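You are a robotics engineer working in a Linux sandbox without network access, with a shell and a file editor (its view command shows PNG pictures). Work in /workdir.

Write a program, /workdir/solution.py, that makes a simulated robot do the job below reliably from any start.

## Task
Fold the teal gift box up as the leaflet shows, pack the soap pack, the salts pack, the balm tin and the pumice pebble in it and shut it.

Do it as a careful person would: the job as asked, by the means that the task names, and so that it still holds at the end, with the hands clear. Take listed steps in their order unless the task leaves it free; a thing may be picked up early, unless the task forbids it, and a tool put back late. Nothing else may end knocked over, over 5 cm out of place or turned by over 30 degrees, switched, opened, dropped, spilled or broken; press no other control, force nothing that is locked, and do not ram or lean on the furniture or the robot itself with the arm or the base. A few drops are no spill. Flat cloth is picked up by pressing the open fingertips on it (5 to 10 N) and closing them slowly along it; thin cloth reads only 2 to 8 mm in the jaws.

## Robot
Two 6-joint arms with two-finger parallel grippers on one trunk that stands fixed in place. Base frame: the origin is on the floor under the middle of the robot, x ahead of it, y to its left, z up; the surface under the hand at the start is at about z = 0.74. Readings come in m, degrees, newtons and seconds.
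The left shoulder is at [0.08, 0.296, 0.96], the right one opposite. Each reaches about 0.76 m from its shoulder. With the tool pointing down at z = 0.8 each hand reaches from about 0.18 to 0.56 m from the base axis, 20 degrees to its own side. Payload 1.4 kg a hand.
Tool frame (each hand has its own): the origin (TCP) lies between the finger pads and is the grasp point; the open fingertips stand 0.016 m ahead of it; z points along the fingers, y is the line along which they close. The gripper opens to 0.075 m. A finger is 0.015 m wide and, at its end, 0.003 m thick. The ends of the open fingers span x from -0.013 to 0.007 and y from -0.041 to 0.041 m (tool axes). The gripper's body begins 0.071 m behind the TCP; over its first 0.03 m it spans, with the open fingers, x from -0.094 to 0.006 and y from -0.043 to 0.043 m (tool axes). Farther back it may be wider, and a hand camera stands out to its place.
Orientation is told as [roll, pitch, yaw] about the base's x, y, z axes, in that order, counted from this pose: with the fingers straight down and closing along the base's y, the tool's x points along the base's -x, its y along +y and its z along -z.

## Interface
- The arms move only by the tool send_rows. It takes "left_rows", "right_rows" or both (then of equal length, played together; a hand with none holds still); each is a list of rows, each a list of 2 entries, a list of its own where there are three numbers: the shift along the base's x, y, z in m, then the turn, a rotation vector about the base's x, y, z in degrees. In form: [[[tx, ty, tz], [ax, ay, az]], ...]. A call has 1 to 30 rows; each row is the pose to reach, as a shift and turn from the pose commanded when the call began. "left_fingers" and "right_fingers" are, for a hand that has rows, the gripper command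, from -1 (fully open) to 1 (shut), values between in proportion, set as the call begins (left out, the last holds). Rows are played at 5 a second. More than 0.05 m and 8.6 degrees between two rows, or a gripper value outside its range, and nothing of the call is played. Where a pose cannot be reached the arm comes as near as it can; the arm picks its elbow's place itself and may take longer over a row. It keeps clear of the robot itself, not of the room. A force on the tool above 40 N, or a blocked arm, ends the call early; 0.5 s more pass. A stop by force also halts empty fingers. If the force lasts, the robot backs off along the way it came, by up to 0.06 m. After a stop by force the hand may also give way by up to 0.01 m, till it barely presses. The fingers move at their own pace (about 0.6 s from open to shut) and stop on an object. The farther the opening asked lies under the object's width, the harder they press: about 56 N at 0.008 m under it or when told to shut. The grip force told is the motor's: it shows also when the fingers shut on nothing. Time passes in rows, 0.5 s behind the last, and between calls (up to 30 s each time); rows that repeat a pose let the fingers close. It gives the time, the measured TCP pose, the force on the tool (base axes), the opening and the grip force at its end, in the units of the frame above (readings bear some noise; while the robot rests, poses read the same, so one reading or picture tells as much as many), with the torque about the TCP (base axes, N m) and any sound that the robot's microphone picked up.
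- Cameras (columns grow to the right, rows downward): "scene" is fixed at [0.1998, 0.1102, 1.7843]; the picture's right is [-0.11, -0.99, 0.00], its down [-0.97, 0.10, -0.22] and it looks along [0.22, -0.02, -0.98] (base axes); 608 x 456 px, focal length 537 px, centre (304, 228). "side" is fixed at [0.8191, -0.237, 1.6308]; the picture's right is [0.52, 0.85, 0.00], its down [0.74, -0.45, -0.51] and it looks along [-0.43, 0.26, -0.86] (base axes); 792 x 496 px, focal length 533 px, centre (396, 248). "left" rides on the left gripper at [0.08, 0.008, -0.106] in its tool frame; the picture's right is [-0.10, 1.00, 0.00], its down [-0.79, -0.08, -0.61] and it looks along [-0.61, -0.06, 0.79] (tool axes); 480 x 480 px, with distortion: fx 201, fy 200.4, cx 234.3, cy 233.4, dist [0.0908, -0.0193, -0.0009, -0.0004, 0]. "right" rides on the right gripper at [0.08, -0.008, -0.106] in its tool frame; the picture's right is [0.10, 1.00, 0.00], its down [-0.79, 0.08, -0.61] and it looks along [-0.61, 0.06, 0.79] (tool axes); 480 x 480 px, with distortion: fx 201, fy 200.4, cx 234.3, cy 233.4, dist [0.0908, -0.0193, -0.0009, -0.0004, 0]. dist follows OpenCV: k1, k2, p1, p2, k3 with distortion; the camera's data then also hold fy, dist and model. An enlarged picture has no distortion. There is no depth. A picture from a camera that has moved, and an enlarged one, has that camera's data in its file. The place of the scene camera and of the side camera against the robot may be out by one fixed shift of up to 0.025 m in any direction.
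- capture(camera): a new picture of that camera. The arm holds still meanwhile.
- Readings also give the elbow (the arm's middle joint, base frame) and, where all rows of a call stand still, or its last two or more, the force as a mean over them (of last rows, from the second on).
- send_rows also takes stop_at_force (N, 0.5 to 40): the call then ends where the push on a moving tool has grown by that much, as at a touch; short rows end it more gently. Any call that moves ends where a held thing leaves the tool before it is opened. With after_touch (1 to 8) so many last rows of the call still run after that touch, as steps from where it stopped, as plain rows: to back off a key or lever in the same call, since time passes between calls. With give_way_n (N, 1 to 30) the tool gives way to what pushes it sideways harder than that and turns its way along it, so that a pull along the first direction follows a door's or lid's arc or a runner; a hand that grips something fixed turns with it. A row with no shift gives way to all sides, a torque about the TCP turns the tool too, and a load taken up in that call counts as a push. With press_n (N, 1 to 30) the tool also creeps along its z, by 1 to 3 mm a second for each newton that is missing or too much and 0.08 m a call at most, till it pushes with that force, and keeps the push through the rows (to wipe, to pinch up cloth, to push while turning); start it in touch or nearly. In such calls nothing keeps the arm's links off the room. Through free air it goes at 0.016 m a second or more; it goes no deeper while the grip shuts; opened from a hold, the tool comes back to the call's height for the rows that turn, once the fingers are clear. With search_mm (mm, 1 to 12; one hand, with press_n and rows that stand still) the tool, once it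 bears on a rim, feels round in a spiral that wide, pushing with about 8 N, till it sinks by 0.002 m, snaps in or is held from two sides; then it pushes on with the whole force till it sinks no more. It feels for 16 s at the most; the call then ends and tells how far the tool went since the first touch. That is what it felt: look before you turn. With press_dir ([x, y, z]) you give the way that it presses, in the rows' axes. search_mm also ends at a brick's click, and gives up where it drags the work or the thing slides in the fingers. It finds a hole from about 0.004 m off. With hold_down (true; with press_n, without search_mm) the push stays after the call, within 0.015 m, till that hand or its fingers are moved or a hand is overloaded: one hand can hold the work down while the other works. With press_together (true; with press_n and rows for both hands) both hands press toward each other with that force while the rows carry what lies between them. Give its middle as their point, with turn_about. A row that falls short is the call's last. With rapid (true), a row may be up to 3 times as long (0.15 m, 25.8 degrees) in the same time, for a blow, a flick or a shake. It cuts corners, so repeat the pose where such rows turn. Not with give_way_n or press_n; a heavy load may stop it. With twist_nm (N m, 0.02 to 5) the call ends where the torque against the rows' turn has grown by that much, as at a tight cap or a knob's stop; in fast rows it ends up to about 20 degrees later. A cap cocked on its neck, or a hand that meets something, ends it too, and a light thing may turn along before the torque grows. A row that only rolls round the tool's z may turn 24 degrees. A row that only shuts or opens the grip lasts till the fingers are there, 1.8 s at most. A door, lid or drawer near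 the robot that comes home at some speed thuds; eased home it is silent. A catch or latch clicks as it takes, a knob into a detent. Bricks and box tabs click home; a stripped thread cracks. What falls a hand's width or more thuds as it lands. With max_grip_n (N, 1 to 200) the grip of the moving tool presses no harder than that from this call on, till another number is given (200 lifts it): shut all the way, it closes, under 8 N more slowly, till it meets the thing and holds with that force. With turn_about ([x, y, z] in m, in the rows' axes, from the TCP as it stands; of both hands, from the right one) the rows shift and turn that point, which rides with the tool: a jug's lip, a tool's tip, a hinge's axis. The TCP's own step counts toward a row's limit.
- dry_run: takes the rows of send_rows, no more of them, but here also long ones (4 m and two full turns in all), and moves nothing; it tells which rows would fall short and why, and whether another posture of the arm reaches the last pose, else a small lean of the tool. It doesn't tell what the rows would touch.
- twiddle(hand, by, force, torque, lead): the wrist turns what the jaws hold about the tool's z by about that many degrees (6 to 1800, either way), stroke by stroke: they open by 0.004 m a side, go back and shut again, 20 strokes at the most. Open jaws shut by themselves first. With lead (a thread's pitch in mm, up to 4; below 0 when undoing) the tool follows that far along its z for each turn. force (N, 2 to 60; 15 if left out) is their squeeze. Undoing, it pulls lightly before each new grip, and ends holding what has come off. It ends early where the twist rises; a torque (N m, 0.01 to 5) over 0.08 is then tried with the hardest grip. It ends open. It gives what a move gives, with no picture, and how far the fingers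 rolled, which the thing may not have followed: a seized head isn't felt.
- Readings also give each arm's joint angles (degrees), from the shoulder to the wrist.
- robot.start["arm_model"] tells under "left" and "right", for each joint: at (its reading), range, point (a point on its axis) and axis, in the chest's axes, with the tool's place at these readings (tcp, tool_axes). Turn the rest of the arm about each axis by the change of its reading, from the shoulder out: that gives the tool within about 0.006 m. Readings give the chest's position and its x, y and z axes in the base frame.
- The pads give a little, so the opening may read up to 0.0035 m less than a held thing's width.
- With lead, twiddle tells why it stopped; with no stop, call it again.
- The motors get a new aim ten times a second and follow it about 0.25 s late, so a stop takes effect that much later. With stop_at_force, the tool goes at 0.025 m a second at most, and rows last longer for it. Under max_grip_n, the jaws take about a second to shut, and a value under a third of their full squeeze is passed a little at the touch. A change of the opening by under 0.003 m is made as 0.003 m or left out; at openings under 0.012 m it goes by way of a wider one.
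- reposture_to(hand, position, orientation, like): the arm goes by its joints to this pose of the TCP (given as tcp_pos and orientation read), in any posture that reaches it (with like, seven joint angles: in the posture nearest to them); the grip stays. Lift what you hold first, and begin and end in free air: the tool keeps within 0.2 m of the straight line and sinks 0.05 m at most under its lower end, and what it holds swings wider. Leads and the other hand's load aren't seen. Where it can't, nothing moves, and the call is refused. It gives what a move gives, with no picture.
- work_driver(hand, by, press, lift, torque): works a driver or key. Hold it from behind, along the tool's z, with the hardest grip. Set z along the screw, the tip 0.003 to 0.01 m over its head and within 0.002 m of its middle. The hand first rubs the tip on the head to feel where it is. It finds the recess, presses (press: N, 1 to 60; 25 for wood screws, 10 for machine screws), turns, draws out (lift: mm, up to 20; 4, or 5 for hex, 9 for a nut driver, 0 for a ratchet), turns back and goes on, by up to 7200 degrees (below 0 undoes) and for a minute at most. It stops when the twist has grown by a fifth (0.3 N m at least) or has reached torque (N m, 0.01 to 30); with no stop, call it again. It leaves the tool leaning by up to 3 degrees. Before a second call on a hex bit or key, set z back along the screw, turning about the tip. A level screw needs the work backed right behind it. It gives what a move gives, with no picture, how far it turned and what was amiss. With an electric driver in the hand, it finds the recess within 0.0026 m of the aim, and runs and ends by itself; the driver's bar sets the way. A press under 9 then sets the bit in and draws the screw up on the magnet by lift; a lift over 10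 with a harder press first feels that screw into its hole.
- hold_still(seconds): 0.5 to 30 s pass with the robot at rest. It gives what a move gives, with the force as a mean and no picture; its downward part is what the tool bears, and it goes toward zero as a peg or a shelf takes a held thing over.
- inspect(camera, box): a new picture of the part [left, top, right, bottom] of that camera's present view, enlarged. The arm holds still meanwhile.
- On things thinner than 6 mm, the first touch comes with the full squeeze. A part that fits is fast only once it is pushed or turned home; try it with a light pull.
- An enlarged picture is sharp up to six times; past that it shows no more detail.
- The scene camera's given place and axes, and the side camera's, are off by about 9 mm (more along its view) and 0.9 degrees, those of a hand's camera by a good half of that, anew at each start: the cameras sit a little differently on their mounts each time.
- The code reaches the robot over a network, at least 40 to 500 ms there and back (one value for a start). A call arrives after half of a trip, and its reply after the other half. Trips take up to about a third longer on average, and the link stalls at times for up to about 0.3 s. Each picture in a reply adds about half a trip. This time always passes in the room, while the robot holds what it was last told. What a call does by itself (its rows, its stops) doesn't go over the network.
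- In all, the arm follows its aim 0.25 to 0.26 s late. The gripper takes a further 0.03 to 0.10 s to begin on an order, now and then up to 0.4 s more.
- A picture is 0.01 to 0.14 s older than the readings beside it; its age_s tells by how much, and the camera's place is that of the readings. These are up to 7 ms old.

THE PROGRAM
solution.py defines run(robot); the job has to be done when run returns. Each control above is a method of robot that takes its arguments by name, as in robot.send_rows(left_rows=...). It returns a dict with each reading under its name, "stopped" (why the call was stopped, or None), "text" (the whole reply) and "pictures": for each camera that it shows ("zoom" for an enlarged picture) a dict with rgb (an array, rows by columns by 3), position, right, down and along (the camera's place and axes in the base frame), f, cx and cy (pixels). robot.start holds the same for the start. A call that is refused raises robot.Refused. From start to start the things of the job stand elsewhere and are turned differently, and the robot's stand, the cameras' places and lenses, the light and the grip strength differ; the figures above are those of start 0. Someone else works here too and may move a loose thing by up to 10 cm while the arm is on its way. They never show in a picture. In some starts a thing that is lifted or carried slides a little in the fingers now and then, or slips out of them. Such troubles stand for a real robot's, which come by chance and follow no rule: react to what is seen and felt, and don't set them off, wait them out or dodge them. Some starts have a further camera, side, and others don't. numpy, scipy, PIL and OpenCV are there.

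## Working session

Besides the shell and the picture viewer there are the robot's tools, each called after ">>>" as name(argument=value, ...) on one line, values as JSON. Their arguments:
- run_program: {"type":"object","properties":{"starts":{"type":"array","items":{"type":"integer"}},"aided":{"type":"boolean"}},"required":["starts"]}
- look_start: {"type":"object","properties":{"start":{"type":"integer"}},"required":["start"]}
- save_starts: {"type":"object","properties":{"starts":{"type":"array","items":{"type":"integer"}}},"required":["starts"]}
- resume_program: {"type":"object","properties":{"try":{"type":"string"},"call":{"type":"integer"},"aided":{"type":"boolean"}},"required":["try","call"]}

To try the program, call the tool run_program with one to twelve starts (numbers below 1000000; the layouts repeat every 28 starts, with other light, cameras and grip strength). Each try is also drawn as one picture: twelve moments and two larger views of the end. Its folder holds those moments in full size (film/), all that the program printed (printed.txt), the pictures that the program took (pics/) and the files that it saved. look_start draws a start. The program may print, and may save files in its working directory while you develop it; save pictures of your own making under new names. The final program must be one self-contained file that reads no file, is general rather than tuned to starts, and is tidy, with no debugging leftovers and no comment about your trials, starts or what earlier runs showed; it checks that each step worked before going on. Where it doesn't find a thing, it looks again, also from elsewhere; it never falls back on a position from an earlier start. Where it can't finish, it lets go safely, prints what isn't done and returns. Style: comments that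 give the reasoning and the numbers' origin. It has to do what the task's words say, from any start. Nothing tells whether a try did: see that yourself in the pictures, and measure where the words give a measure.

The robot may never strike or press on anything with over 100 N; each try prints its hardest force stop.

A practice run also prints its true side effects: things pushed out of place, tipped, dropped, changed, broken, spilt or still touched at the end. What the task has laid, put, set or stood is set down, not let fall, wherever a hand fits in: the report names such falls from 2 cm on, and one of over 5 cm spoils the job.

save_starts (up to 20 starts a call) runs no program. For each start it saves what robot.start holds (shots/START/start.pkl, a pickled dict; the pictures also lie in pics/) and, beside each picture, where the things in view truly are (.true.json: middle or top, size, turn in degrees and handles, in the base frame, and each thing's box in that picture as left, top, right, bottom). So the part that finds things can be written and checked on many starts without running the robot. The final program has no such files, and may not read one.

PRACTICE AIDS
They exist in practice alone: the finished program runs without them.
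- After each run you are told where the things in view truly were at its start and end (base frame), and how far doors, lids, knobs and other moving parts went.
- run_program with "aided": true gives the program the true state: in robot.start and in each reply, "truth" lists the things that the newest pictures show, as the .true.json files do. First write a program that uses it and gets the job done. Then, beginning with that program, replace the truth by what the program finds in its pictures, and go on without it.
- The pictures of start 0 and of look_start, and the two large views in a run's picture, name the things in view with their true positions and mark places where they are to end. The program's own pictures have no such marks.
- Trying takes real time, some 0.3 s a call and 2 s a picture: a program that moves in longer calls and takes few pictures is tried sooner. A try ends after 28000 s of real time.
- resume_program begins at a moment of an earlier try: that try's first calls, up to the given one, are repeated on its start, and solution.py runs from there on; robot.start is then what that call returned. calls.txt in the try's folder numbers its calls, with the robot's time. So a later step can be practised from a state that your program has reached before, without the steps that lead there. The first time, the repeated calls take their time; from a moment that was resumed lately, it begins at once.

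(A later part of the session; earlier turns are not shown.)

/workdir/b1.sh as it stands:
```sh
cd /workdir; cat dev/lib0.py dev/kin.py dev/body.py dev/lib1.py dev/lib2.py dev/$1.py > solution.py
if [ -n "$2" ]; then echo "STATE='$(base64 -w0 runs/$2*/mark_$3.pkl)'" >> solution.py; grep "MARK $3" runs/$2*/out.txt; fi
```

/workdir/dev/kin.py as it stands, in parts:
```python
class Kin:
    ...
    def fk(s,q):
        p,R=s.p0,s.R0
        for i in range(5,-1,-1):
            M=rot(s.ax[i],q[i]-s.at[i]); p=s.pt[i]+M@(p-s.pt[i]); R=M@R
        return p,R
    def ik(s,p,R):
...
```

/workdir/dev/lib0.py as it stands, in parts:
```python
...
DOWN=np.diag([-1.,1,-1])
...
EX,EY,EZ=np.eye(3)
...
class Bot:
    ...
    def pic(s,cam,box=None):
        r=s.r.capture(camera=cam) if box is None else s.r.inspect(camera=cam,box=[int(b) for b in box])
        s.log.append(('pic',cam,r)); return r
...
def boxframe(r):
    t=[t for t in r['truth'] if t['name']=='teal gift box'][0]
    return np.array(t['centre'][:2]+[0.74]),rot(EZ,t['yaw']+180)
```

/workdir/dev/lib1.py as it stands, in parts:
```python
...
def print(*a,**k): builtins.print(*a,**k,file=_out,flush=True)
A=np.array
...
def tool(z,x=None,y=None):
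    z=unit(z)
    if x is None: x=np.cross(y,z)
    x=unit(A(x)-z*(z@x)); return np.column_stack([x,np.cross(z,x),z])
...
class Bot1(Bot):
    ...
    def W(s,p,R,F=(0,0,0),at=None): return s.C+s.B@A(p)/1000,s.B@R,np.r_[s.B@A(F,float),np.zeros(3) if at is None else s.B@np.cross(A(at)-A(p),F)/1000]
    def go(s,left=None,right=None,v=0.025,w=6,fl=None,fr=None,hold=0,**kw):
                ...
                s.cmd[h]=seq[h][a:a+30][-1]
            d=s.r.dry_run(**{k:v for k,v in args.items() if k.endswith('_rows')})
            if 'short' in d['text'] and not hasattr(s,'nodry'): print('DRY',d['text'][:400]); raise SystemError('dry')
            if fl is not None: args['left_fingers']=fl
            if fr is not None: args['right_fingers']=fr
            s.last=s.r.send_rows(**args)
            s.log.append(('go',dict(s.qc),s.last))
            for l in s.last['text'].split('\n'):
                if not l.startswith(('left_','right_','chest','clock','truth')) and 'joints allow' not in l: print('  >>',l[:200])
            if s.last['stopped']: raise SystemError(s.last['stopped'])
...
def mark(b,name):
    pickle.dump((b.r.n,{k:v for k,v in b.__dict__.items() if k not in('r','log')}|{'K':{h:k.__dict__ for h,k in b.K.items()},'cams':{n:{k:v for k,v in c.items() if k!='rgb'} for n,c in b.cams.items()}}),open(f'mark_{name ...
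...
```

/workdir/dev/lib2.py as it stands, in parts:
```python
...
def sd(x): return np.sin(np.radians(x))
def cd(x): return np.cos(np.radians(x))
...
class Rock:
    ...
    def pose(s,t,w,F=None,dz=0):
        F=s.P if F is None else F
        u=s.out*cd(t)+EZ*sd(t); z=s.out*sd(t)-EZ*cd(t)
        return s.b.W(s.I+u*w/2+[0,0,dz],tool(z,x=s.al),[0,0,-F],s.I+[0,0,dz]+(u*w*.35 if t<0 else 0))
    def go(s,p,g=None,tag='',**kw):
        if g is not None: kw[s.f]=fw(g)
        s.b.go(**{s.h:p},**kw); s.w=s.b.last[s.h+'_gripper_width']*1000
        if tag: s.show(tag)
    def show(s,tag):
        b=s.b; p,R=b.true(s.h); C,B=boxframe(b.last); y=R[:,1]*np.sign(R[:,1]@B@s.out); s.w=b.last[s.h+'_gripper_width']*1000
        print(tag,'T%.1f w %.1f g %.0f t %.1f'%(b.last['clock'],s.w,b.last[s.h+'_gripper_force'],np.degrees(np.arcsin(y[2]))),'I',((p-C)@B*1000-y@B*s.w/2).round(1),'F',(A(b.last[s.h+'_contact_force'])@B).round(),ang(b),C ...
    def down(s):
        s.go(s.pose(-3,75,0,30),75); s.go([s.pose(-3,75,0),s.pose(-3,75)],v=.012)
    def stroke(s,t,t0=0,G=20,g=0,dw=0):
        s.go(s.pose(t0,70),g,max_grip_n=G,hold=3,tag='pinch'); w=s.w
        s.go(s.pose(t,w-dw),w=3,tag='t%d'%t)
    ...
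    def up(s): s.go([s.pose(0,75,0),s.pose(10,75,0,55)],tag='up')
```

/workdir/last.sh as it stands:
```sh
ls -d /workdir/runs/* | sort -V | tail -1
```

View /workdir/pics/m.png

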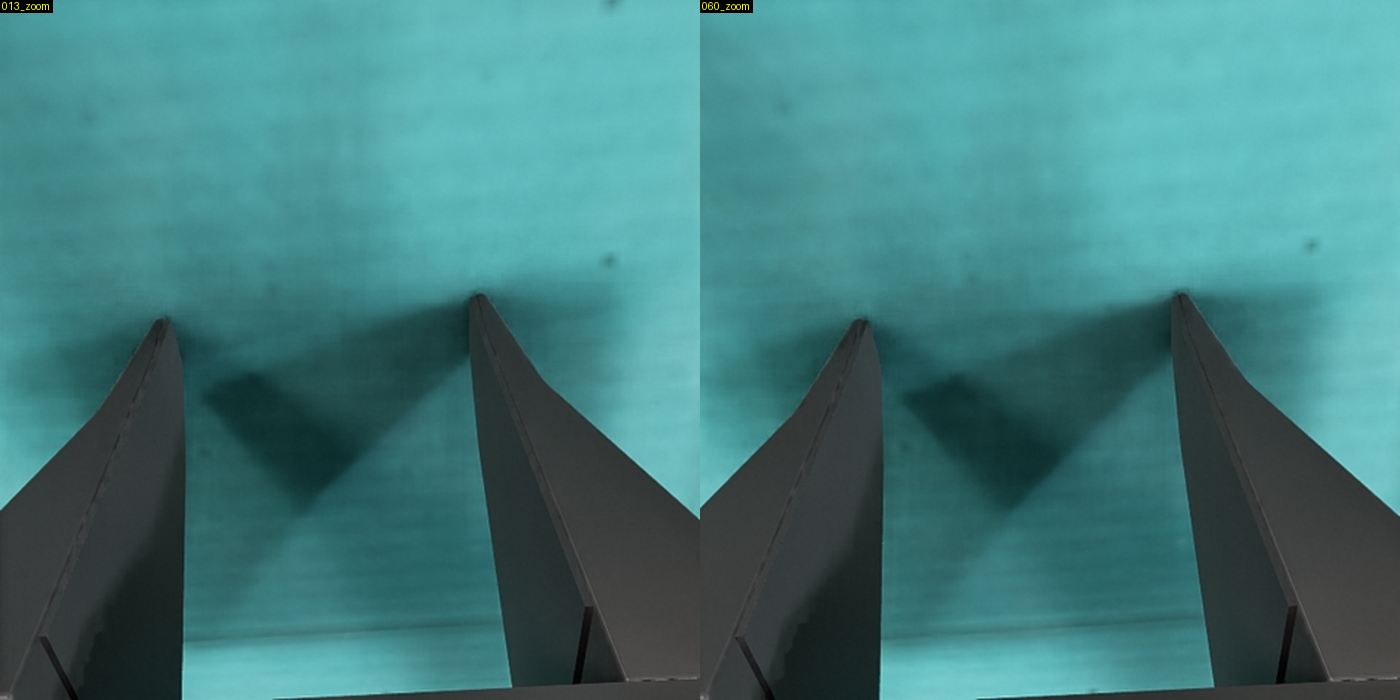

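```bash
cd /workdir
cat >> dev/lib2.py <<'E'
    def face(s,th,r=8,F=3,t=None,M=0,dn=0):
        t=th-90 if t is None else t
        p=s.c+[0,0,1.5]+(s.out*cd(th)+EZ*sd(th))*r+(s.out*cd(t)+EZ*sd(t))*dn
        P,R,Wr=s.b.W(p,tool(s.out*sd(t)-EZ*cd(t),x=s.al),[0,0,-F]); Wr[3:]+=s.b.B@np.cross(s.out,EZ)*M
        return P,R,Wr
E
cat > dev/e7.py <<'E'
def main(b):
    b.go(right=(A([.25,-.3,1.]),DOWN))
    r=Rock(b,'left',[101.5,0,0],[1,0,0],1,a=24,P=26)
    r.down()
    for t0,t,G,dw,g in ((-3,19,14,2,55),(0,45,8,12,46)):
        r.stroke(t,t0,G=G,dw=dw,g=g); w=r.w
        r.go(r.pose(t,75),75,hold=3,tag='open',max_grip_n=200)
        r.go(r.pose(0,75),tag='back')
    r.go(r.pose(0,75,0,6)); mark(b,'a')
    b.C,b.B=boxframe(b.last)
    r.go(r.pose(0,75,0,6),50,hold=2)
    r.go(r.face(40,10,0,t=-10,dn=20),tag='pre')
    r.go([r.face(60,10,0,t=-10,dn=10),r.face(80,10,2,M=.2)],0,max_grip_n=45,hold=3,tag='grasp')
    b.pic('left')
    for th in (90,105,120,135,150):
        r.go([r.face(x,M=.3) for x in range(80,th+1,5)],tag='th%d'%th)
        if th==120: b.last=b.r.hold_still(seconds=10); r.show('hold')
        print('  M',A(b.last['left_moment'])@b.B)
        r.go([r.face(x,M=.1) for x in range(th,79,-5)]+[r.face(80,F=0)])
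        r.go(r.face(70,10,0,t=-10,dn=15),45,hold=2,tag='free')
        r.go([r.face(70,10,0,t=-10,dn=8),r.face(80,10,2,M=.2)],0,hold=3,tag='grasp')
    mark(b,'b')
E
./b1.sh e7
```

```text
(no output)
```

>>> run_program(starts=[0], aided=true)

```text
start 0: the program ran to its end; ended at 50 s after 41 calls; force stops 0; side effects: none; picture: runs/026_start0/film.png
truly, at the start (base frame, m): teal gift box middle [0.386, 0.062, 0.741], turned -159.0 degrees; soap pack middle [0.326, 0.433, 0.751], turned -120.0 degrees; teal gift box inside top [0.387, 0.061, 0.743], turned -159.0 degrees; salts pack middle [0.531, -0.302, 0.751], turned -141.0 degrees; balm tin middle [0.316, -0.292, 0.75], turned 1.0 degrees; pumice pebble middle [0.446, 0.416, 0.751], turned 67.0 degrees; teal gift box inner wall middle [0.325, 0.221, 0.741], turned to 0.0 degrees (shut 90.0, open 0.0); teal gift box right back ear middle [0.311, -0.091, 0.741], turned to 0.0 degrees (shut 90.0, open 0.0); teal gift box wall top middle [0.335, 0.196, 0.741], turned to -0.0 degrees (shut 90.0, open 0.0); teal gift box front wall middle [0.344, 0.17, 0.741], turned to -0.0 degrees (shut 90.0, open 0.0); teal gift box right lid wing middle [0.361, -0.194, 0.741], turned to 0.0 degrees (shut 90.0, open 0.0); teal gift box back wall middle [0.428, -0.046, 0.741], turned to -0.0 degrees (shut 90.0, open 0.0); teal gift box right side middle [0.269, 0.017, 0.741], turned to 0.0 degrees (shut 90.0, open 0.0); teal gift box left front ear middle [0.461, 0.217, 0.741], turned to -0.0 degrees (shut 90.0, open 0.0); teal gift box right front ear middle [0.227, 0.126, 0.741], turned to -0.0 degrees (shut 90.0, open 0.0); teal gift box lid middle [0.468, -0.149, 0.741], turned to 0.0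 degrees (shut 90.0, open 0.0)
truly, at the end (base frame, m): teal gift box middle [0.313, 0.05, 0.742], turned -155.0 degrees; soap pack middle [0.326, 0.433, 0.751], turned -120.0 degrees; teal gift box inside top [0.314, 0.048, 0.743], turned -155.0 degrees; salts pack middle [0.531, -0.302, 0.751], turned -141.0 degrees; balm tin middle [0.315, -0.296, 0.75], turned 5.0 degrees; pumice pebble middle [0.446, 0.416, 0.751], turned 67.0 degrees; teal gift box left side middle [0.425, 0.103, 0.751], turned to 21.9 degrees (shut 90.0, open 0.0); teal gift box left back ear middle [0.474, -0.002, 0.75], turned to -0.0 degrees (shut 90.0, open 0.0); teal gift box left front ear middle [0.375, 0.209, 0.75], turned to 0.0 degrees (shut 90.0, open 0.0); teal gift box back wall middle [0.362, -0.055, 0.741], turned to 0.0 degrees (shut 90.0, open 0.0); teal gift box left lid wing middle [0.515, -0.109, 0.742], turned to 0.1 degrees (shut 90.0, open 0.0); teal gift box front wall middle [0.264, 0.155, 0.742], turned to -0.0 degrees (shut 90.0, open 0.0); teal gift box wall top middle [0.252, 0.179, 0.741], turned to 0.0 degrees (shut 90.0, open 0.0); teal gift box inner wall middle [0.24, 0.204, 0.742], turned to 0.0 degrees (shut 90.0, open 0.0); teal gift box lid middle [0.409, -0.155, 0.741], turned to 0.0 degrees (shut 90.0, open 0.0); gift box leaflet middle [0.727, 0.098, 0.873], turned -94.0 degrees
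truly, parts that move: teal gift box inner wall turns from 90 (shut) to 0 (open) degrees: 0 at the start, 0 to 0 on the way, 0 at the end; teal gift box right back ear turns from 90 (shut) to 0 (open) degrees: 0 at the start, 0 to 0 on the way, 0 at the end; teal gift box wall top turns from 90 (shut) to 0 (open) degrees: -0 at the start, -0 to -0 on the way, 0 at the end; teal gift box front wall turns from 90 (shut) to 0 (open) degrees: -0 at the start, -0 to 0.1 on the way, -0 at the end; teal gift box right lid wing turns from 90 (shut) to 0 (open) degrees: 0 at the start, 0 to 0 on the way, 0 at the end; teal gift box back wall turns from 90 (shut) to 0 (open) degrees: -0 at the start, -0 to -0 on the way, 0 at the end; teal gift box right side turns from 90 (shut) to 0 (open) degrees: 0 at the start, 0 to 0 on the way, 0 at the end; teal gift box left front ear turns from 90 (shut) to 0 (open) degrees: -0 at the start, -0 to -0 on the way, 0 at the end
```

```bash
cd /workdir && cat $(./last.sh)/out.txt | cut -c1-200
```

```text
pinch T11.2 w 67.4 g 14 t -2.6 I [76.   0.3 -2.1] F [ 5. -5. 22.] {} [0.388 0.063]
t19 T14.5 w 64.8 g 10 t 17.7 I [74.4  0.1 -1.9] F [ 5. -3. 21.] {'left side': 29.9} [0.388 0.063]
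open T16.5 w 74.2 g 0 t 18.5 I [76.5  0.8 -2.8] F [-1.  3. 26.] {'left side': 9.8} [0.388 0.063]
back T18.5 w 74.9 g 0 t 1.0 I [78.9  2.6 -3.3] F [-5.  3. 25.] {'left side': 9.8} [0.388 0.063]
pinch T20.4 w 67.2 g 5 t 0.1 I [77.9  1.1 -2. ] F [ 3. -4. 21.] {'left side': 10.0} [0.388 0.063]
t45 T25.2 w 39.4 g 17 t 42.9 I [95.1 -2.6  1. ] F [ 7. -2. 19.] {'left side': 52.9} [0.378 0.057]
open T27.2 w 73.7 g 0 t 44.1 I [92.2 -4.1 -1.1] F [ 3.  1. 17.] {'left side': 24.5} [0.377 0.056]
back T30.1 w 74.9 g 0 t 2.4 I [97.8 -0.1 -3. ] F [-2.  2. 24.] {'left side': 24.5} [0.377 0.056]
MARK a 24
LIMIT left [ 25.  85.  16.  85.  82. -42.]
pre T36.1 w 50.2 g 1 t -4.2 I [123.9 -22.8  20.3] F [-4.  1. 10.] {'left side': 16.3} [0.372 0.057]
grasp T38.6 w 6.7 g 46 t -10.0 I [114.3  -5.4  22.5] F [ 9. -9.  4.] {'left side': 50.5} [0.361 0.056]
th90 T40.9 w 6.5 g 44 t 0.5 I [116.7 -12.4  33. ] F [ 6. -6.  9.] {'left side': 60.0} [0.361 0.056]
  M [-0.2301  0.5783 -0.21  ]
free T44.6 w 44.4 g 0 t -7.9 I [125.7 -16.7  19.5] F [-10.   8.   6.] {'left side': 20.9} [0.356 0.054]
grasp T47.0 w 5.8 g 52 t -8.3 I [128.  -16.6  18.6] F [ 11. -11.   2.] {'left side': 32.4} [0.357 0.055]
  >> stopped in row 6 (left hand): the held thing left the tool; the commanded pose is now the measured one
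ion.py", line 230, in go
    s.b.go(**{s.h:p},**kw); s.w=s.b.last[s.h+'_gripper_width']*1000
    ~~~~~~^^^^^^^^^^^^^^^^
  File "solution.py", line 176, in go
    if s.last['stopped']: raise SystemError(s.last['stopped'])
                          ^^^^^^^^^^^^^^^^^^^^^^^^^^^^^^^^^^^^
SystemError: stopped in row 6 (left hand): the held thing left the tool; the commanded pose is now the measured one
```

```bash
cd /workdir && cat > dev/e8.py <<'E'
def main(b):
    r=Rock(b,'left',[101.5,0,0],[1,0,0],1,a=4,P=8)
    for i in range(8):
        b.last=b.r.hold_still(seconds=.5 if i<5 else 10); r.show('hold'); print(b.last['stopped'],b.last['left_moment'])
E
./b1.sh e8 023 s30
```

```text
MARK s30 30
```

>>> resume_program(try="023_start0", call=30, aided=true)

```text
start 0: the program ran to its end; ended at 83 s after 8 calls; force stops 0; side effects: gift box is still touched; gift box left side is still touched; picture: runs/027_start0/film.png
truly, at the start (base frame, m): teal gift box middle [0.386, 0.062, 0.741], turned -159.0 degrees; soap pack middle [0.326, 0.433, 0.751], turned -120.0 degrees; teal gift box inside top [0.387, 0.061, 0.743], turned -159.0 degrees; salts pack middle [0.531, -0.302, 0.751], turned -141.0 degrees; balm tin middle [0.316, -0.292, 0.75], turned 1.0 degrees; pumice pebble middle [0.446, 0.416, 0.751], turned 67.0 degrees; teal gift box inner wall middle [0.325, 0.221, 0.741], turned to 0.0 degrees (shut 90.0, open 0.0); teal gift box right back ear middle [0.311, -0.091, 0.741], turned to 0.0 degrees (shut 90.0, open 0.0); teal gift box wall top middle [0.335, 0.196, 0.741], turned to -0.0 degrees (shut 90.0, open 0.0); teal gift box front wall middle [0.344, 0.17, 0.741], turned to -0.0 degrees (shut 90.0, open 0.0); teal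 gift box right lid wing middle [0.361, -0.194, 0.741], turned to 0.0 degrees (shut 90.0, open 0.0); teal gift box back wall middle [0.428, -0.046, 0.741], turned to -0.0 degrees (shut 90.0, open 0.0); teal gift box right side middle [0.269, 0.017, 0.741], turned to 0.0 degrees (shut 90.0, open 0.0); teal gift box left front ear middle [0.461, 0.217, 0.741], turned to -0.0 degrees (shut 90.0, open 0.0); teal gift box right front ear middle [0.227, 0.126, 0.741], turned to -0.0 degrees (shut 90.0, open 0.0); teal gift box lid middle [0.468, -0.149, 0.741], turned to 0.0 degrees (shut 90.0, open 0.0)
truly, at the end (base frame, m): teal gift box middle [0.376, 0.054, 0.741], turned -157.0 degrees; soap pack middle [0.326, 0.433, 0.751], turned -120.0 degrees; teal gift box inside top [0.376, 0.052, 0.743], turned -157.0 degrees; salts pack middle [0.531, -0.302, 0.751], turned -141.0 degrees; balm tin middle [0.316, -0.292, 0.75], turned 1.0 degrees; pumice pebble middle [0.446, 0.416, 0.751], turned 67.0 degrees; teal gift box left side middle [0.487, 0.102, 0.755], turned to 34.8 degrees (shut 90.0, open 0.0); teal gift box left back ear middle [0.532, -0.004, 0.755], turned to 0.0 degrees (shut 90.0, open 0.0); teal gift box left front ear middle [0.441, 0.21, 0.755], turned to -0.0 degrees (shut 90.0, open 0.0); teal gift box back wall middle [0.421, -0.053, 0.741], turned to 0.0 degrees (shut 90.0, open 0.0); teal gift box front wall middle [0.33, 0.16, 0.742], turned to 0.0 degrees (shut 90.0, open 0.0); teal gift box wall top middle [0.319, 0.185, 0.742], turned to -0.0 degrees (shut 90.0, open 0.0); gift box leaflet middle [0.727, 0.098, 0.873], turned -94.0 degrees; teal gift box inner wall middle [0.308, 0.21, 0.742], turned to -0.0 degrees (shut 90.0, open 0.0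); teal gift box left lid wing middle [0.573, -0.111, 0.742], turned to 0.0 degrees (shut 90.0, open 0.0); teal gift box lid middle [0.465, -0.154, 0.742], turned to -0.0 degrees (shut 90.0, open 0.0)
truly, parts that move: teal gift box inner wall turns from 90 (shut) to 0 (open) degrees: 0 at the start, 0 to 0 on the way, -0 at the end; teal gift box right back ear turns from 90 (shut) to 0 (open) degrees: 0 at the start, 0 to 0 on the way, 0 at the end; teal gift box wall top turns from 90 (shut) to 0 (open) degrees: -0 at the start, -0 to -0 on the way, -0 at the end; teal gift box front wall turns from 90 (shut) to 0 (open) degrees: -0 at the start, -0 to -0 on the way, 0 at the end; teal gift box right lid wing turns from 90 (shut) to 0 (open) degrees: 0 at the start, 0 to 0 on the way, 0 at the end; teal gift box back wall turns from 90 (shut) to 0 (open) degrees: -0 at the start, -0 to -0 on the way, 0 at the end; teal gift box right side turns from 90 (shut) to 0 (open) degrees: 0 at the start, 0 to 0 on the way, 0 at the end; teal gift box left front ear turns from 90 (shut) to 0 (open) degrees: -0 at the start, -0 to -0 on the way, -0 at the end
```

```bash
cd /workdir && cat $(./last.sh)/out.txt | cut -c1-200
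```

```text
hold T44.7 w 74.9 g 0 t 1.8 I [98.  -0.1 -1.3] F [-6.  6. 16.] {'left side': 34.8} [0.376 0.054]
None [-0.1, 0.49, 0.07]
hold T46.0 w 74.9 g 0 t 1.8 I [97.7  0.2 -2. ] F [-5.  6. 16.] {'left side': 34.8} [0.376 0.054]
None [-0.11, 0.47, 0.07]
hold T47.4 w 74.9 g 0 t 1.7 I [97.5 -0.  -2.1] F [-6.  6. 17.] {'left side': 34.8} [0.376 0.054]
None [-0.11, 0.48, 0.08]
hold T48.7 w 74.9 g 0 t 1.8 I [98.4  0.1 -1.7] F [-5.  5. 17.] {'left side': 34.8} [0.376 0.054]
None [-0.08, 0.48, 0.1]
hold T50.1 w 74.9 g 0 t 1.7 I [98.2  0.4 -1.6] F [-4.  6. 17.] {'left side': 34.8} [0.376 0.054]
None [-0.07, 0.48, 0.08]
hold T60.9 w 74.9 g 0 t 1.4 I [97.3  0.1 -2. ] F [-4.  6. 16.] {'left side': 34.8} [0.376 0.054]
None [-0.08, 0.5, 0.08]
hold T71.7 w 74.9 g 0 t 1.3 I [97.6  0.2 -1.6] F [-2.  3. 18.] {'left side': 34.8} [0.376 0.054]
None [-0.09, 0.55, 0.05]
hold T82.5 w 74.9 g 0 t 1.2 I [97.5 -0.6 -1.3] F [-2.  1. 17.] {'left side': 34.8} [0.376 0.054]
None [-0.11, 0.53, 0.11]
```

```bash
cd /workdir
cat > dev/e7.py <<'E'
def main(b):
    b.go(right=(A([.25,-.3,1.]),DOWN))
    r=Rock(b,'left',[101.5,0,0],[1,0,0],1,a=24,P=24)
    r.down()
    for t0,t,G,dw,g in ((-3,19,13,2,0),(0,45,4,12,0)):
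        r.stroke(t,t0,G=G,dw=dw,g=g); w=r.w
        r.go(r.pose(t,75),75,hold=3,tag='open',max_grip_n=200)
        r.go(r.pose(0,75),tag='back')
    mark(b,'a')
    for g,t in ((40,0),(25,0),(15,5),(6,10),(6,25),(6,40)):
        r.go([r.pose(0,g+10),r.pose(t,g)],g,hold=5,tag='close',max_grip_n=12,v=.004)
        r.go(r.pose(t,60),60,hold=3,tag='open',max_grip_n=200)
        r.go(r.pose(0,60),tag='back')
    r.up()
    mark(b,'b')
E
./b1.sh e7
```

```text
(no output)
```

>>> run_program(starts=[0], aided=true)

```text
start 0: the program ran to its end; ended at 81 s after 60 calls; force stops 0; side effects: none; picture: runs/028_start0/film.png
truly, at the start (base frame, m): teal gift box middle [0.386, 0.062, 0.741], turned -159.0 degrees; soap pack middle [0.326, 0.433, 0.751], turned -120.0 degrees; teal gift box inside top [0.387, 0.061, 0.743], turned -159.0 degrees; salts pack middle [0.531, -0.302, 0.751], turned -141.0 degrees; balm tin middle [0.316, -0.292, 0.75], turned 1.0 degrees; pumice pebble middle [0.446, 0.416, 0.751], turned 67.0 degrees; teal gift box inner wall middle [0.325, 0.221, 0.741], turned to 0.0 degrees (shut 90.0, open 0.0); teal gift box right back ear middle [0.311, -0.091, 0.741], turned to 0.0 degrees (shut 90.0, open 0.0); teal gift box wall top middle [0.335, 0.196, 0.741], turned to -0.0 degrees (shut 90.0, open 0.0); teal gift box front wall middle [0.344, 0.17, 0.741], turned to -0.0 degrees (shut 90.0, open 0.0); teal gift box right lid wing middle [0.361, -0.194, 0.741], turned to 0.0 degrees (shut 90.0, open 0.0); teal gift box back wall middle [0.428, -0.046, 0.741], turned to -0.0 degrees (shut 90.0, open 0.0); teal gift box right side middle [0.269, 0.017, 0.741], turned to 0.0 degrees (shut 90.0, open 0.0); teal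 gift box left front ear middle [0.461, 0.217, 0.741], turned to -0.0 degrees (shut 90.0, open 0.0); teal gift box right front ear middle [0.227, 0.126, 0.741], turned to -0.0 degrees (shut 90.0, open 0.0); teal gift box lid middle [0.468, -0.149, 0.741], turned to 0.0 degrees (shut 90.0, open 0.0)
truly, at the end (base frame, m): teal gift box middle [0.373, 0.053, 0.742], turned -158.0 degrees; soap pack middle [0.326, 0.433, 0.751], turned -120.0 degrees; teal gift box inside top [0.374, 0.052, 0.743], turned -158.0 degrees; salts pack middle [0.531, -0.302, 0.751], turned -141.0 degrees; balm tin middle [0.316, -0.292, 0.75], turned 1.0 degrees; pumice pebble middle [0.446, 0.416, 0.751], turned 67.0 degrees; teal gift box left side middle [0.486, 0.098, 0.755], turned to 33.7 degrees (shut 90.0, open 0.0); teal gift box left back ear middle [0.528, -0.009, 0.755], turned to 0.0 degrees (shut 90.0, open 0.0); teal gift box left front ear middle [0.443, 0.207, 0.755], turned to 0.0 degrees (shut 90.0, open 0.0); teal gift box back wall middle [0.415, -0.054, 0.742], turned to 0.1 degrees (shut 90.0, open 0.0); teal gift box front wall middle [0.33, 0.161, 0.742], turned to 0.1 degrees (shut 90.0, open 0.0); teal gift box wall top middle [0.32, 0.186, 0.742], turned to -0.0 degrees (shut 90.0, open 0.0); gift box leaflet middle [0.727, 0.098, 0.873], turned -94.0 degrees; teal gift box inner wall middle [0.311, 0.211, 0.742], turned to -0.0 degrees (shut 90.0, open 0.0); teal gift box left lid wing middle [0.565, -0.118, 0.742], turned to 0.0 degrees (shut 90.0, open 0.0); teal gift box right side middle [0.256, 0.007, 0.742], turned to 0.0 degrees (shut 90.0, open 0.0)
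truly, parts that move: teal gift box inner wall turns from 90 (shut) to 0 (open) degrees: 0 at the start, 0 to 0 on the way, -0 at the end; teal gift box right back ear turns from 90 (shut) to 0 (open) degrees: 0 at the start, 0 to 0 on the way, 0 at the end; teal gift box wall top turns from 90 (shut) to 0 (open) degrees: -0 at the start, -0 to -0 on the way, -0 at the end; teal gift box front wall turns from 90 (shut) to 0 (open) degrees: -0 at the start, -0 to 0.2 on the way, 0.1 at the end; teal gift box right lid wing turns from 90 (shut) to 0 (open) degrees: 0 at the start, 0 to 0 on the way, 0 at the end; teal gift box back wall turns from 90 (shut) to 0 (open) degrees: -0 at the start, -0 to 0.1 on the way, 0.1 at the end; teal gift box right side turns from 90 (shut) to 0 (open) degrees: 0 at the start, 0 to 0 on the way, 0 at the end; teal gift box left front ear turns from 90 (shut) to 0 (open) degrees: -0 at the start, -0 to -0 on the way, 0 at the end
```

```bash
cd /workdir && cat $(./last.sh)/out.txt | cut -c1-200
```

```text
pinch T11.2 w 67.2 g 15 t -2.6 I [77.3 -0.1 -1.9] F [ 4. -4. 20.] {} [0.387 0.063]
t19 T14.7 w 49.9 g 0 t 18.1 I [80.1 -1.6 -0.2] F [ 4. -4. 18.] {'left side': 8.3} [0.387 0.062]
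open T16.6 w 74.4 g 0 t 19.8 I [81.7  0.5 -2.2] F [-2.  3. 23.] {'left side': 8.3} [0.387 0.062]
back T18.6 w 74.9 g 0 t 1.8 I [83.9  2.  -2.6] F [-3.  4. 23.] {'left side': 8.3} [0.387 0.062]
pinch T20.6 w 60.2 g 9 t 0.5 I [85.   0.3 -1.7] F [ 1. -1. 20.] {'left side': 9.1} [0.387 0.062]
t45 T25.4 w 45.6 g 5 t 43.0 I [89.9 -2.4 -2.7] F [ 8. -1. 18.] {'left side': 53.5} [0.381 0.058]
open T27.4 w 73.4 g 0 t 44.1 I [91.  -3.6 -0.6] F [ 3.  1. 15.] {'left side': 24.9} [0.379 0.057]
back T30.2 w 74.6 g 0 t 2.6 I [96.7  0.9 -3. ] F [-3.  2. 23.] {'left side': 24.9} [0.379 0.057]
MARK a 22
close T33.6 w 43.7 g 13 t 1.8 I [96.2 -3.  -1.6] F [ 4. -1. 18.] {'left side': 25.0} [0.379 0.057]
open T35.6 w 59.5 g 0 t 2.1 I [97.6 -0.1 -3.2] F [-2.  2. 24.] {'left side': 24.9} [0.379 0.057]
back T37.0 w 59.5 g 0 t 2.1 I [98.4 -0.6 -3.2] F [-3.  2. 24.] {'left side': 24.9} [0.378 0.057]
close T40.3 w 43.4 g 14 t 3.0 I [95.9 -3.7 -1.1] F [ 9. -3. 19.] {'left side': 26.6} [0.379 0.057]
open T42.3 w 60.2 g 0 t 2.8 I [98.6 -0.8 -2.5] F [-4.  5. 24.] {'left side': 25.3} [0.378 0.056]
back T43.7 w 60.2 g 0 t 2.7 I [98.8  0.  -2.5] F [-5.  4. 23.] {'left side': 25.3} [0.378 0.056]
close T47.3 w 43.4 g 12 t 8.5 I [95.1 -3.2 -1.4] F [ 8. -3. 18.] {'left side': 32.6} [0.378 0.056]
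open T49.3 w 60.0 g 0 t 7.8 I [98.3 -0.2 -2.3] F [-3.  4. 22.] {'left side': 25.5} [0.377 0.055]
back T50.8 w 60.2 g 0 t 2.5 I [98.4  0.1 -2.8] F [-4.  2. 24.] {'left side': 25.5} [0.377 0.055]
close T55.2 w 41.8 g 12 t 13.4 I [93.3 -5.1 -1.7] F [ 8. -2. 18.] {'left side': 39.0} [0.377 0.056]
open T57.5 w 59.3 g 0 t 11.9 I [97.5 -2.7 -2.8] F [-3.  3. 23.] {'left side': 25.1} [0.376 0.055]
back T59.0 w 59.5 g 0 t 2.4 I [98.4 -2.1 -3. ] F [-4.  3. 23.] {'left side': 25.1} [0.376 0.055]
close T63.9 w 41.3 g 11 t 26.7 I [91.9 -4.7 -1.8] F [10. -3. 19.] {'left side': 52.4} [0.376 0.055]
open T66.1 w 59.3 g 0 t 26.3 I [96.5 -5.2 -2.1] F [-1.  1. 22.] {'left side': 26.1} [0.374 0.054]
back T68.3 w 60.2 g 0 t 2.3 I [99.5 -3.9 -3.1] F [-3.  3. 24.] {'left side': 26.1} [0.374 0.054]
close T73.1 w 40.3 g 11 t 39.7 I [90.  -8.8 -3.2] F [ 7. -2. 22.] {'left side': 68.1} [0.374 0.054]
open T75.3 w 59.0 g 0 t 38.7 I [93.8 -7.8 -0.4] F [ 1. -0. 15.] {'left side': 33.7} [0.373 0.053]
back T77.8 w 60.2 g 0 t 2.0 I [98.3 -4.6 -2.6] F [-4.  3. 22.] {'left side': 33.7} [0.373 0.053]
up T80.6 w 60.2 g 0 t 9.9 I [102.3  -2.6  61.9] F [ 8. -9.  0.] {'left side': 33.7} [0.373 0.053]
MARK b 60
```

```bash
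cd /workdir && python3 - <<'E'
s=open('/workdir/dev/lib1.py').read()
s=s.replace("if s.last['stopped']: raise SystemError(s.last['stopped'])","""if s.last['stopped']:
                for h in P:
                    s.cmd[h]=s.pose(h); s.qc[h]=s.qd[h]=s.K[h].ik(*s.cmd[h]); s.des[h]=s.K[h].fk(s.qc[h]+s.off[h]); s.sg[h]=np.zeros(6)
                return""")
s=s.replace("'truth'))","'truth','stops so'))")
open('/workdir/dev/lib1.py','w').write(s)
E
cat > dev/e7.py <<'E'
def main(b):
    b.go(right=(A([.25,-.3,1.]),DOWN))
    r=Rock(b,'left',[101.5,0,0],[1,0,0],1,a=12,P=22)
    r.down(); r.I=r.c+[0,0,3]
    for t0,t,g in ((-3,55,42),(0,55,36),(0,0,0)):
        r.go(r.pose(t0,g+4),g,hold=3,tag='pinch')
        r.go(r.pose(t,r.w),tag='t%d'%t)
        r.go(r.pose(t,58),58,hold=2,tag='open')
        r.go(r.pose(0,58),tag='back')
        mark(b,'s%d'%b.r.n)
    for t in (20,40,58):
        r.go(r.pose(0,3),0,hold=3,tag='close',v=.005)
        r.go(r.pose(t,3),tag='t%d'%t)
        r.go(r.pose(t,58),58,hold=2,tag='open')
        r.go(r.pose(0,58),tag='back')
    r.up()
    mark(b,'b')
E
./b1.sh e7
```

```text
(no output)
```

>>> run_program(starts=[0], aided=true)

```text
start 0: the program ran to its end; ended at 71 s after 56 calls; force stops 2, the hardest at 97 N; side effects: none; picture: runs/029_start0/film.png
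truly, at the start (base frame, m): teal gift box middle [0.386, 0.062, 0.741], turned -159.0 degrees; soap pack middle [0.326, 0.433, 0.751], turned -120.0 degrees; teal gift box inside top [0.387, 0.061, 0.743], turned -159.0 degrees; salts pack middle [0.531, -0.302, 0.751], turned -141.0 degrees; balm tin middle [0.316, -0.292, 0.75], turned 1.0 degrees; pumice pebble middle [0.446, 0.416, 0.751], turned 67.0 degrees; teal gift box inner wall middle [0.325, 0.221, 0.741], turned to 0.0 degrees (shut 90.0, open 0.0); teal gift box right back ear middle [0.311, -0.091, 0.741], turned to 0.0 degrees (shut 90.0, open 0.0); teal gift box wall top middle [0.335, 0.196, 0.741], turned to -0.0 degrees (shut 90.0, open 0.0); teal gift box front wall middle [0.344, 0.17, 0.741], turned to -0.0 degrees (shut 90.0, open 0.0); teal gift box right lid wing middle [0.361, -0.194, 0.741], turned to 0.0 degrees (shut 90.0, open 0.0); teal gift box back wall middle [0.428, -0.046, 0.741], turned to -0.0 degrees (shut 90.0, open 0.0); teal gift box right side middle [0.269, 0.017, 0.741], turned to 0.0 degrees (shut 90.0, open 0.0); teal gift box left front ear middle [0.461, 0.217, 0.741], turned to -0.0 degrees (shut 90.0, open 0.0); teal gift box right front ear middle [0.227, 0.126, 0.741], turned to -0.0 degrees (shut 90.0, open 0.0); teal gift box lid middle [0.468, -0.149, 0.741], turned to 0.0 degrees (shut 90.0, open 0.0)
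truly, at the end (base frame, m): teal gift box middle [0.369, 0.069, 0.742], turned -164.0 degrees; soap pack middle [0.326, 0.433, 0.751], turned -120.0 degrees; teal gift box inside top [0.37, 0.067, 0.743], turned -164.0 degrees; salts pack middle [0.531, -0.302, 0.751], turned -141.0 degrees; balm tin middle [0.316, -0.292, 0.75], turned 1.0 degrees; pumice pebble middle [0.446, 0.416, 0.751], turned 67.0 degrees; teal gift box left side middle [0.478, 0.1, 0.763], turned to 62.1 degrees (shut 90.0, open 0.0); teal gift box left front ear middle [0.445, 0.213, 0.763], turned to 0.8 degrees (shut 90.0, open 0.0); teal gift box left back ear middle [0.509, -0.011, 0.763], turned to 0.7 degrees (shut 90.0, open 0.0); teal gift box front wall middle [0.337, 0.18, 0.742], turned to 0.4 degrees (shut 90.0, open 0.0); teal gift box back wall middle [0.401, -0.042, 0.742], turned to -0.0 degrees (shut 90.0, open 0.0); gift box leaflet middle [0.727, 0.098, 0.873], turned -94.0 degrees; teal gift box wall top middle [0.33, 0.207, 0.742], turned to -0.0 degrees (shut 90.0, open 0.0); teal gift box inner wall middle [0.322, 0.232, 0.742], turned to -0.0 degrees (shut 90.0, open 0.0); teal gift box left lid wing middle [0.544, -0.119, 0.742], turned to 0.1 degrees (shut 90.0, open 0.0); teal gift box right side middle [0.248, 0.034, 0.742], turned to 0.8 degrees (shut 90.0, open 0.0)
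truly, parts that move: teal gift box inner wall turns from 90 (shut) to 0 (open) degrees: 0 at the start, 0 to 0 on the way, -0 at the end; teal gift box right back ear turns from 90 (shut) to 0 (open) degrees: 0 at the start, 0 to 0 on the way, 0 at the end; teal gift box wall top turns from 90 (shut) to 0 (open) degrees: -0 at the start, -0 to -0 on the way, -0 at the end; teal gift box front wall turns from 90 (shut) to 0 (open) degrees: -0 at the start, -0 to 0.6 on the way, 0.4 at the end; teal gift box right lid wing turns from 90 (shut) to 0 (open) degrees: 0 at the start, 0 to 0 on the way, 0 at the end; teal gift box back wall turns from 90 (shut) to 0 (open) degrees: -0 at the start, -0 to 0.2 on the way, -0 at the end; teal gift box right side turns from 90 (shut) to 0 (open) degrees: 0 at the start, 0 to 0.8 on the way, 0.8 at the end; teal gift box left front ear turns from 90 (shut) to 0 (open) degrees: -0 at the start, -0 to 0.9 on the way, 0.8 at the end
```

```bash
cd /workdir && cat $(./last.sh)/out.txt | cut -c1-200
```

```text
pinch T11.0 w 44.2 g 14 t -2.6 I [99.6 -0.9 -2.1] F [ 6. -6. 18.] {} [0.389 0.063]
t55 T14.2 w 40.1 g 0 t 52.8 I [93.5 -1.3 -4.1] F [ 1. -3. 24.] {'left side': 21.1} [0.389 0.063]
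open T16.0 w 56.6 g 0 t 54.2 I [97.  -1.4 -1.3] F [ 2. -1. 16.] {'left side': 21.1} [0.389 0.063]
back T19.2 w 58.1 g 0 t 1.2 I [100.6  -3.2  -2.7] F [-5.  3. 21.] {'left side': 13.9} [0.389 0.063]
MARK s14 14
pinch T21.2 w 38.9 g 16 t 0.6 I [103.4  -5.    0.4] F [ 7. -5. 18.] {'left side': 17.5} [0.389 0.064]
t55 T24.4 w 38.6 g 15 t 53.1 I [93.3 -5.6 -0.6] F [-0. -1. 25.] {'left side': 71.0} [0.389 0.064]
open T26.2 w 56.2 g 0 t 53.3 I [96.3 -3.6 -1.4] F [ 1. -2. 15.] {'left side': 33.9} [0.388 0.063]
back T29.4 w 57.6 g 0 t 0.7 I [99.8 -0.3 -3. ] F [-4.  3. 21.] {'left side': 27.5} [0.388 0.063]
MARK s22 22
pinch T31.6 w 2.2 g 56 t -3.6 I [97.  -4.4 22.7] F [ 3. -1. 25.] {'left side': 86.1} [0.378 0.058]
t0 T33.0 w 2.2 g 56 t -3.6 I [96.9 -4.4 22.7] F [ 2. -1. 26.] {'left side': 86.2} [0.378 0.058]
  >> stopped in row 2 (left hand): the force on the tool passed its limit at 97 N (the readings are from after the stop); the commanded pose is now the measured one
open T34.5 w 36.0 g 0 t -1.2 I [97.  -6.6  2.5] F [ 1. -1. -0.] {'left side': 45.7} [0.374 0.056]
back T36.5 w 27.6 g 3 t -4.2 I [100.   -2.8  -2.8] F [-7.  3. 24.] {'left side': 51.4} [0.376 0.057]
MARK s30 30
close T39.4 w 2.2 g 56 t -2.0 I [98.1 -3.6 -2. ] F [ 6. -8. 19.] {'left side': 88.0} [0.377 0.057]
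t20 T41.4 w 2.4 g 56 t 13.2 I [92.8 -5.1 -2.3] F [ 7. -8. 21.] {'left side': 101.1} [0.372 0.06 ]
open T43.4 w 57.4 g 0 t 16.2 I [96.3 -4.1 -2.6] F [-3. -0. 24.] {'left side': 53.4} [0.372 0.06 ]
back T45.4 w 57.6 g 0 t -3.0 I [98.1 -1.8 -3.5] F [-8.  3. 22.] {'left side': 53.4} [0.372 0.06 ]
close T48.4 w 2.2 g 56 t -2.5 I [95.6 -4.3 -1.8] F [ 3. -3. 18.] {'left side': 87.7} [0.379 0.062]
  >> stopped in row 7 (left hand): the arm was blocked; the commanded pose is now the measured one
t40 T51.5 w 2.9 g 56 t 26.1 I [97.  -7.4  3.1] F [ 2. -2.  5.] {'left side': 112.0} [0.358 0.063]
open T53.9 w 57.1 g 0 t 33.1 I [95.5 -2.5 -6.6] F [-13.   3.  33.] {'left side': 60.1} [0.357 0.062]
back T56.5 w 57.1 g 0 t -3.8 I [98.5 -1.8 -2.2] F [-10.   2.  24.] {'left side': 60.1} [0.358 0.063]
close T59.5 w 2.2 g 56 t -2.3 I [97.3 -3.3 -1.9] F [ 4. -3. 20.] {'left side': 87.7} [0.375 0.067]
  >> stopped in row 10 (left hand): the force on the tool passed its limit at 52 N (the readings are from after the stop); the commanded pose is now the measured one
t58 T62.5 w 4.6 g 53 t 30.2 I [97.2 -6.2  4. ] F [ 1. -2.  9.] {'left side': 113.5} [0.36  0.066]
open T65.1 w 56.6 g 0 t 54.3 I [92.4 -1.7 -8.4] F [-12.  -4.  34.] {'left side': 62.5} [0.363 0.067]
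back T68.3 w 57.6 g 0 t -3.7 I [98.  -1.6 -2.7] F [-9.  1. 25.] {'left side': 62.5} [0.367 0.067]
up T70.9 w 58.3 g 0 t 7.9 I [120.    2.3  53. ] F [10. -8.  0.] {'left side': 62.1} [0.369 0.069]
MARK b 56
```

```bash
cd /workdir
cat > dev/e8.py <<'E'
def main(b):
    r=Rock(b,'left',[101.5,0,0],[1,0,0],1,a=2,P=6)
    r.go(r.pose(0,58,0,4),tag='free')
    b.C,b.B=boxframe(b.last)
    for t,T in ((0,0),(0,20),(20,0),(20,0),(20,30),(20,30)):
        r.go([r.pose(0,45),r.pose(0,3)],0,hold=1,tag='close',v=.006)
        r.go(r.face(90+t,2,5,M=.4),tag='t%d'%t)
        if T: b.last=b.r.hold_still(seconds=T); r.show('hold')
        print(A(b.last['left_moment'])@b.B)
        r.go([r.pose(t,20,3),r.pose(t,58,0,2)],58,hold=2,tag='open')
        r.go(r.pose(0,58,0,4),tag='back'); b.C,b.B=boxframe(b.last)
    r.up()
    mark(b,'b')
E
./b1.sh e8 029 s22
```

```text
MARK s22 22
```

>>> resume_program(try="029_start0", call=22, aided=true)

```text
start 0: the program ran to its end; ended at 166 s after 55 calls; force stops 1, the hardest at 40 N; side effects: none; picture: runs/030_start0/film.png
truly, at the start (base frame, m): teal gift box middle [0.386, 0.062, 0.741], turned -159.0 degrees; soap pack middle [0.326, 0.433, 0.751], turned -120.0 degrees; teal gift box inside top [0.387, 0.061, 0.743], turned -159.0 degrees; salts pack middle [0.531, -0.302, 0.751], turned -141.0 degrees; balm tin middle [0.316, -0.292, 0.75], turned 1.0 degrees; pumice pebble middle [0.446, 0.416, 0.751], turned 67.0 degrees; teal gift box inner wall middle [0.325, 0.221, 0.741], turned to 0.0 degrees (shut 90.0, open 0.0); teal gift box right back ear middle [0.311, -0.091, 0.741], turned to 0.0 degrees (shut 90.0, open 0.0); teal gift box wall top middle [0.335, 0.196, 0.741], turned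 to -0.0 degrees (shut 90.0, open 0.0); teal gift box front wall middle [0.344, 0.17, 0.741], turned to -0.0 degrees (shut 90.0, open 0.0); teal gift box right lid wing middle [0.361, -0.194, 0.741], turned to 0.0 degrees (shut 90.0, open 0.0); teal gift box back wall middle [0.428, -0.046, 0.741], turned to -0.0 degrees (shut 90.0, open 0.0); teal gift box right side middle [0.269, 0.017, 0.741], turned to 0.0 degrees (shut 90.0, open 0.0); teal gift box left front ear middle [0.461, 0.217, 0.741], turned to -0.0 degrees (shut 90.0, open 0.0); teal gift box right front ear middle [0.227, 0.126, 0.741], turned to -0.0 degrees (shut 90.0, open 0.0); teal gift box lid middle [0.468, -0.149, 0.741], turned to 0.0 degrees (shut 90.0, open 0.0)
truly, at the end (base frame, m): teal gift box middle [0.404, 0.074, 0.742], turned -161.0 degrees; soap pack middle [0.326, 0.433, 0.751], turned -120.0 degrees; teal gift box inside top [0.405, 0.072, 0.743], turned -161.0 degrees; salts pack middle [0.532, -0.305, 0.751], turned -145.0 degrees; balm tin middle [0.316, -0.292, 0.75], turned 1.0 degrees; pumice pebble middle [0.446, 0.416, 0.751], turned 67.0 degrees; teal gift box left side middle [0.511, 0.11, 0.763], turned to 62.5 degrees (shut 90.0, open 0.0); teal gift box left back ear middle [0.548, 0.001, 0.763], turned to 0.7 degrees (shut 90.0, open 0.0); teal gift box left front ear middle [0.473, 0.221, 0.763], turned to 0.7 degrees (shut 90.0, open 0.0); gift box leaflet middle [0.731, 0.099, 0.873], turned -93.0 degrees; teal gift box back wall middle [0.441, -0.036, 0.742], turned to -0.0 degrees (shut 90.0, open 0.0); teal gift box front wall middle [0.368, 0.184, 0.742], turned to 0.0 degrees (shut 90.0, open 0.0); teal gift box wall top middle [0.359, 0.21, 0.742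], turned to -0.0 degrees (shut 90.0, open 0.0); teal gift box left lid wing middle [0.587, -0.107, 0.742], turned to 0.1 degrees (shut 90.0, open 0.0); teal gift box inner wall middle [0.35, 0.235, 0.742], turned to 0.0 degrees (shut 90.0, open 0.0); teal gift box lid middle [0.477, -0.14, 0.741], turned to 0.0 degrees (shut 90.0, open 0.0)
truly, parts that move: teal gift box inner wall turns from 90 (shut) to 0 (open) degrees: 0 at the start, 0 to 0 on the way, 0 at the end; teal gift box right back ear turns from 90 (shut) to 0 (open) degrees: 0 at the start, 0 to 0 on the way, 0 at the end; teal gift box wall top turns from 90 (shut) to 0 (open) degrees: -0 at the start, -0 to -0 on the way, -0 at the end; teal gift box front wall turns from 90 (shut) to 0 (open) degrees: -0 at the start, -0 to 0.6 on the way, 0 at the end; teal gift box right lid wing turns from 90 (shut) to 0 (open) degrees: 0 at the start, 0 to 0 on the way, 0 at the end; teal gift box back wall turns from 90 (shut) to 0 (open) degrees: -0 at the start, -0.7 to 0.2 on the way, -0 at the end; teal gift box right side turns from 90 (shut) to 0 (open) degrees: 0 at the start, 0 to 0.3 on the way, 0.2 at the end; teal gift box left front ear turns from 90 (shut) to 0 (open) degrees: -0 at the start, -0 to 0.9 on the way, 0.7 at the end
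```

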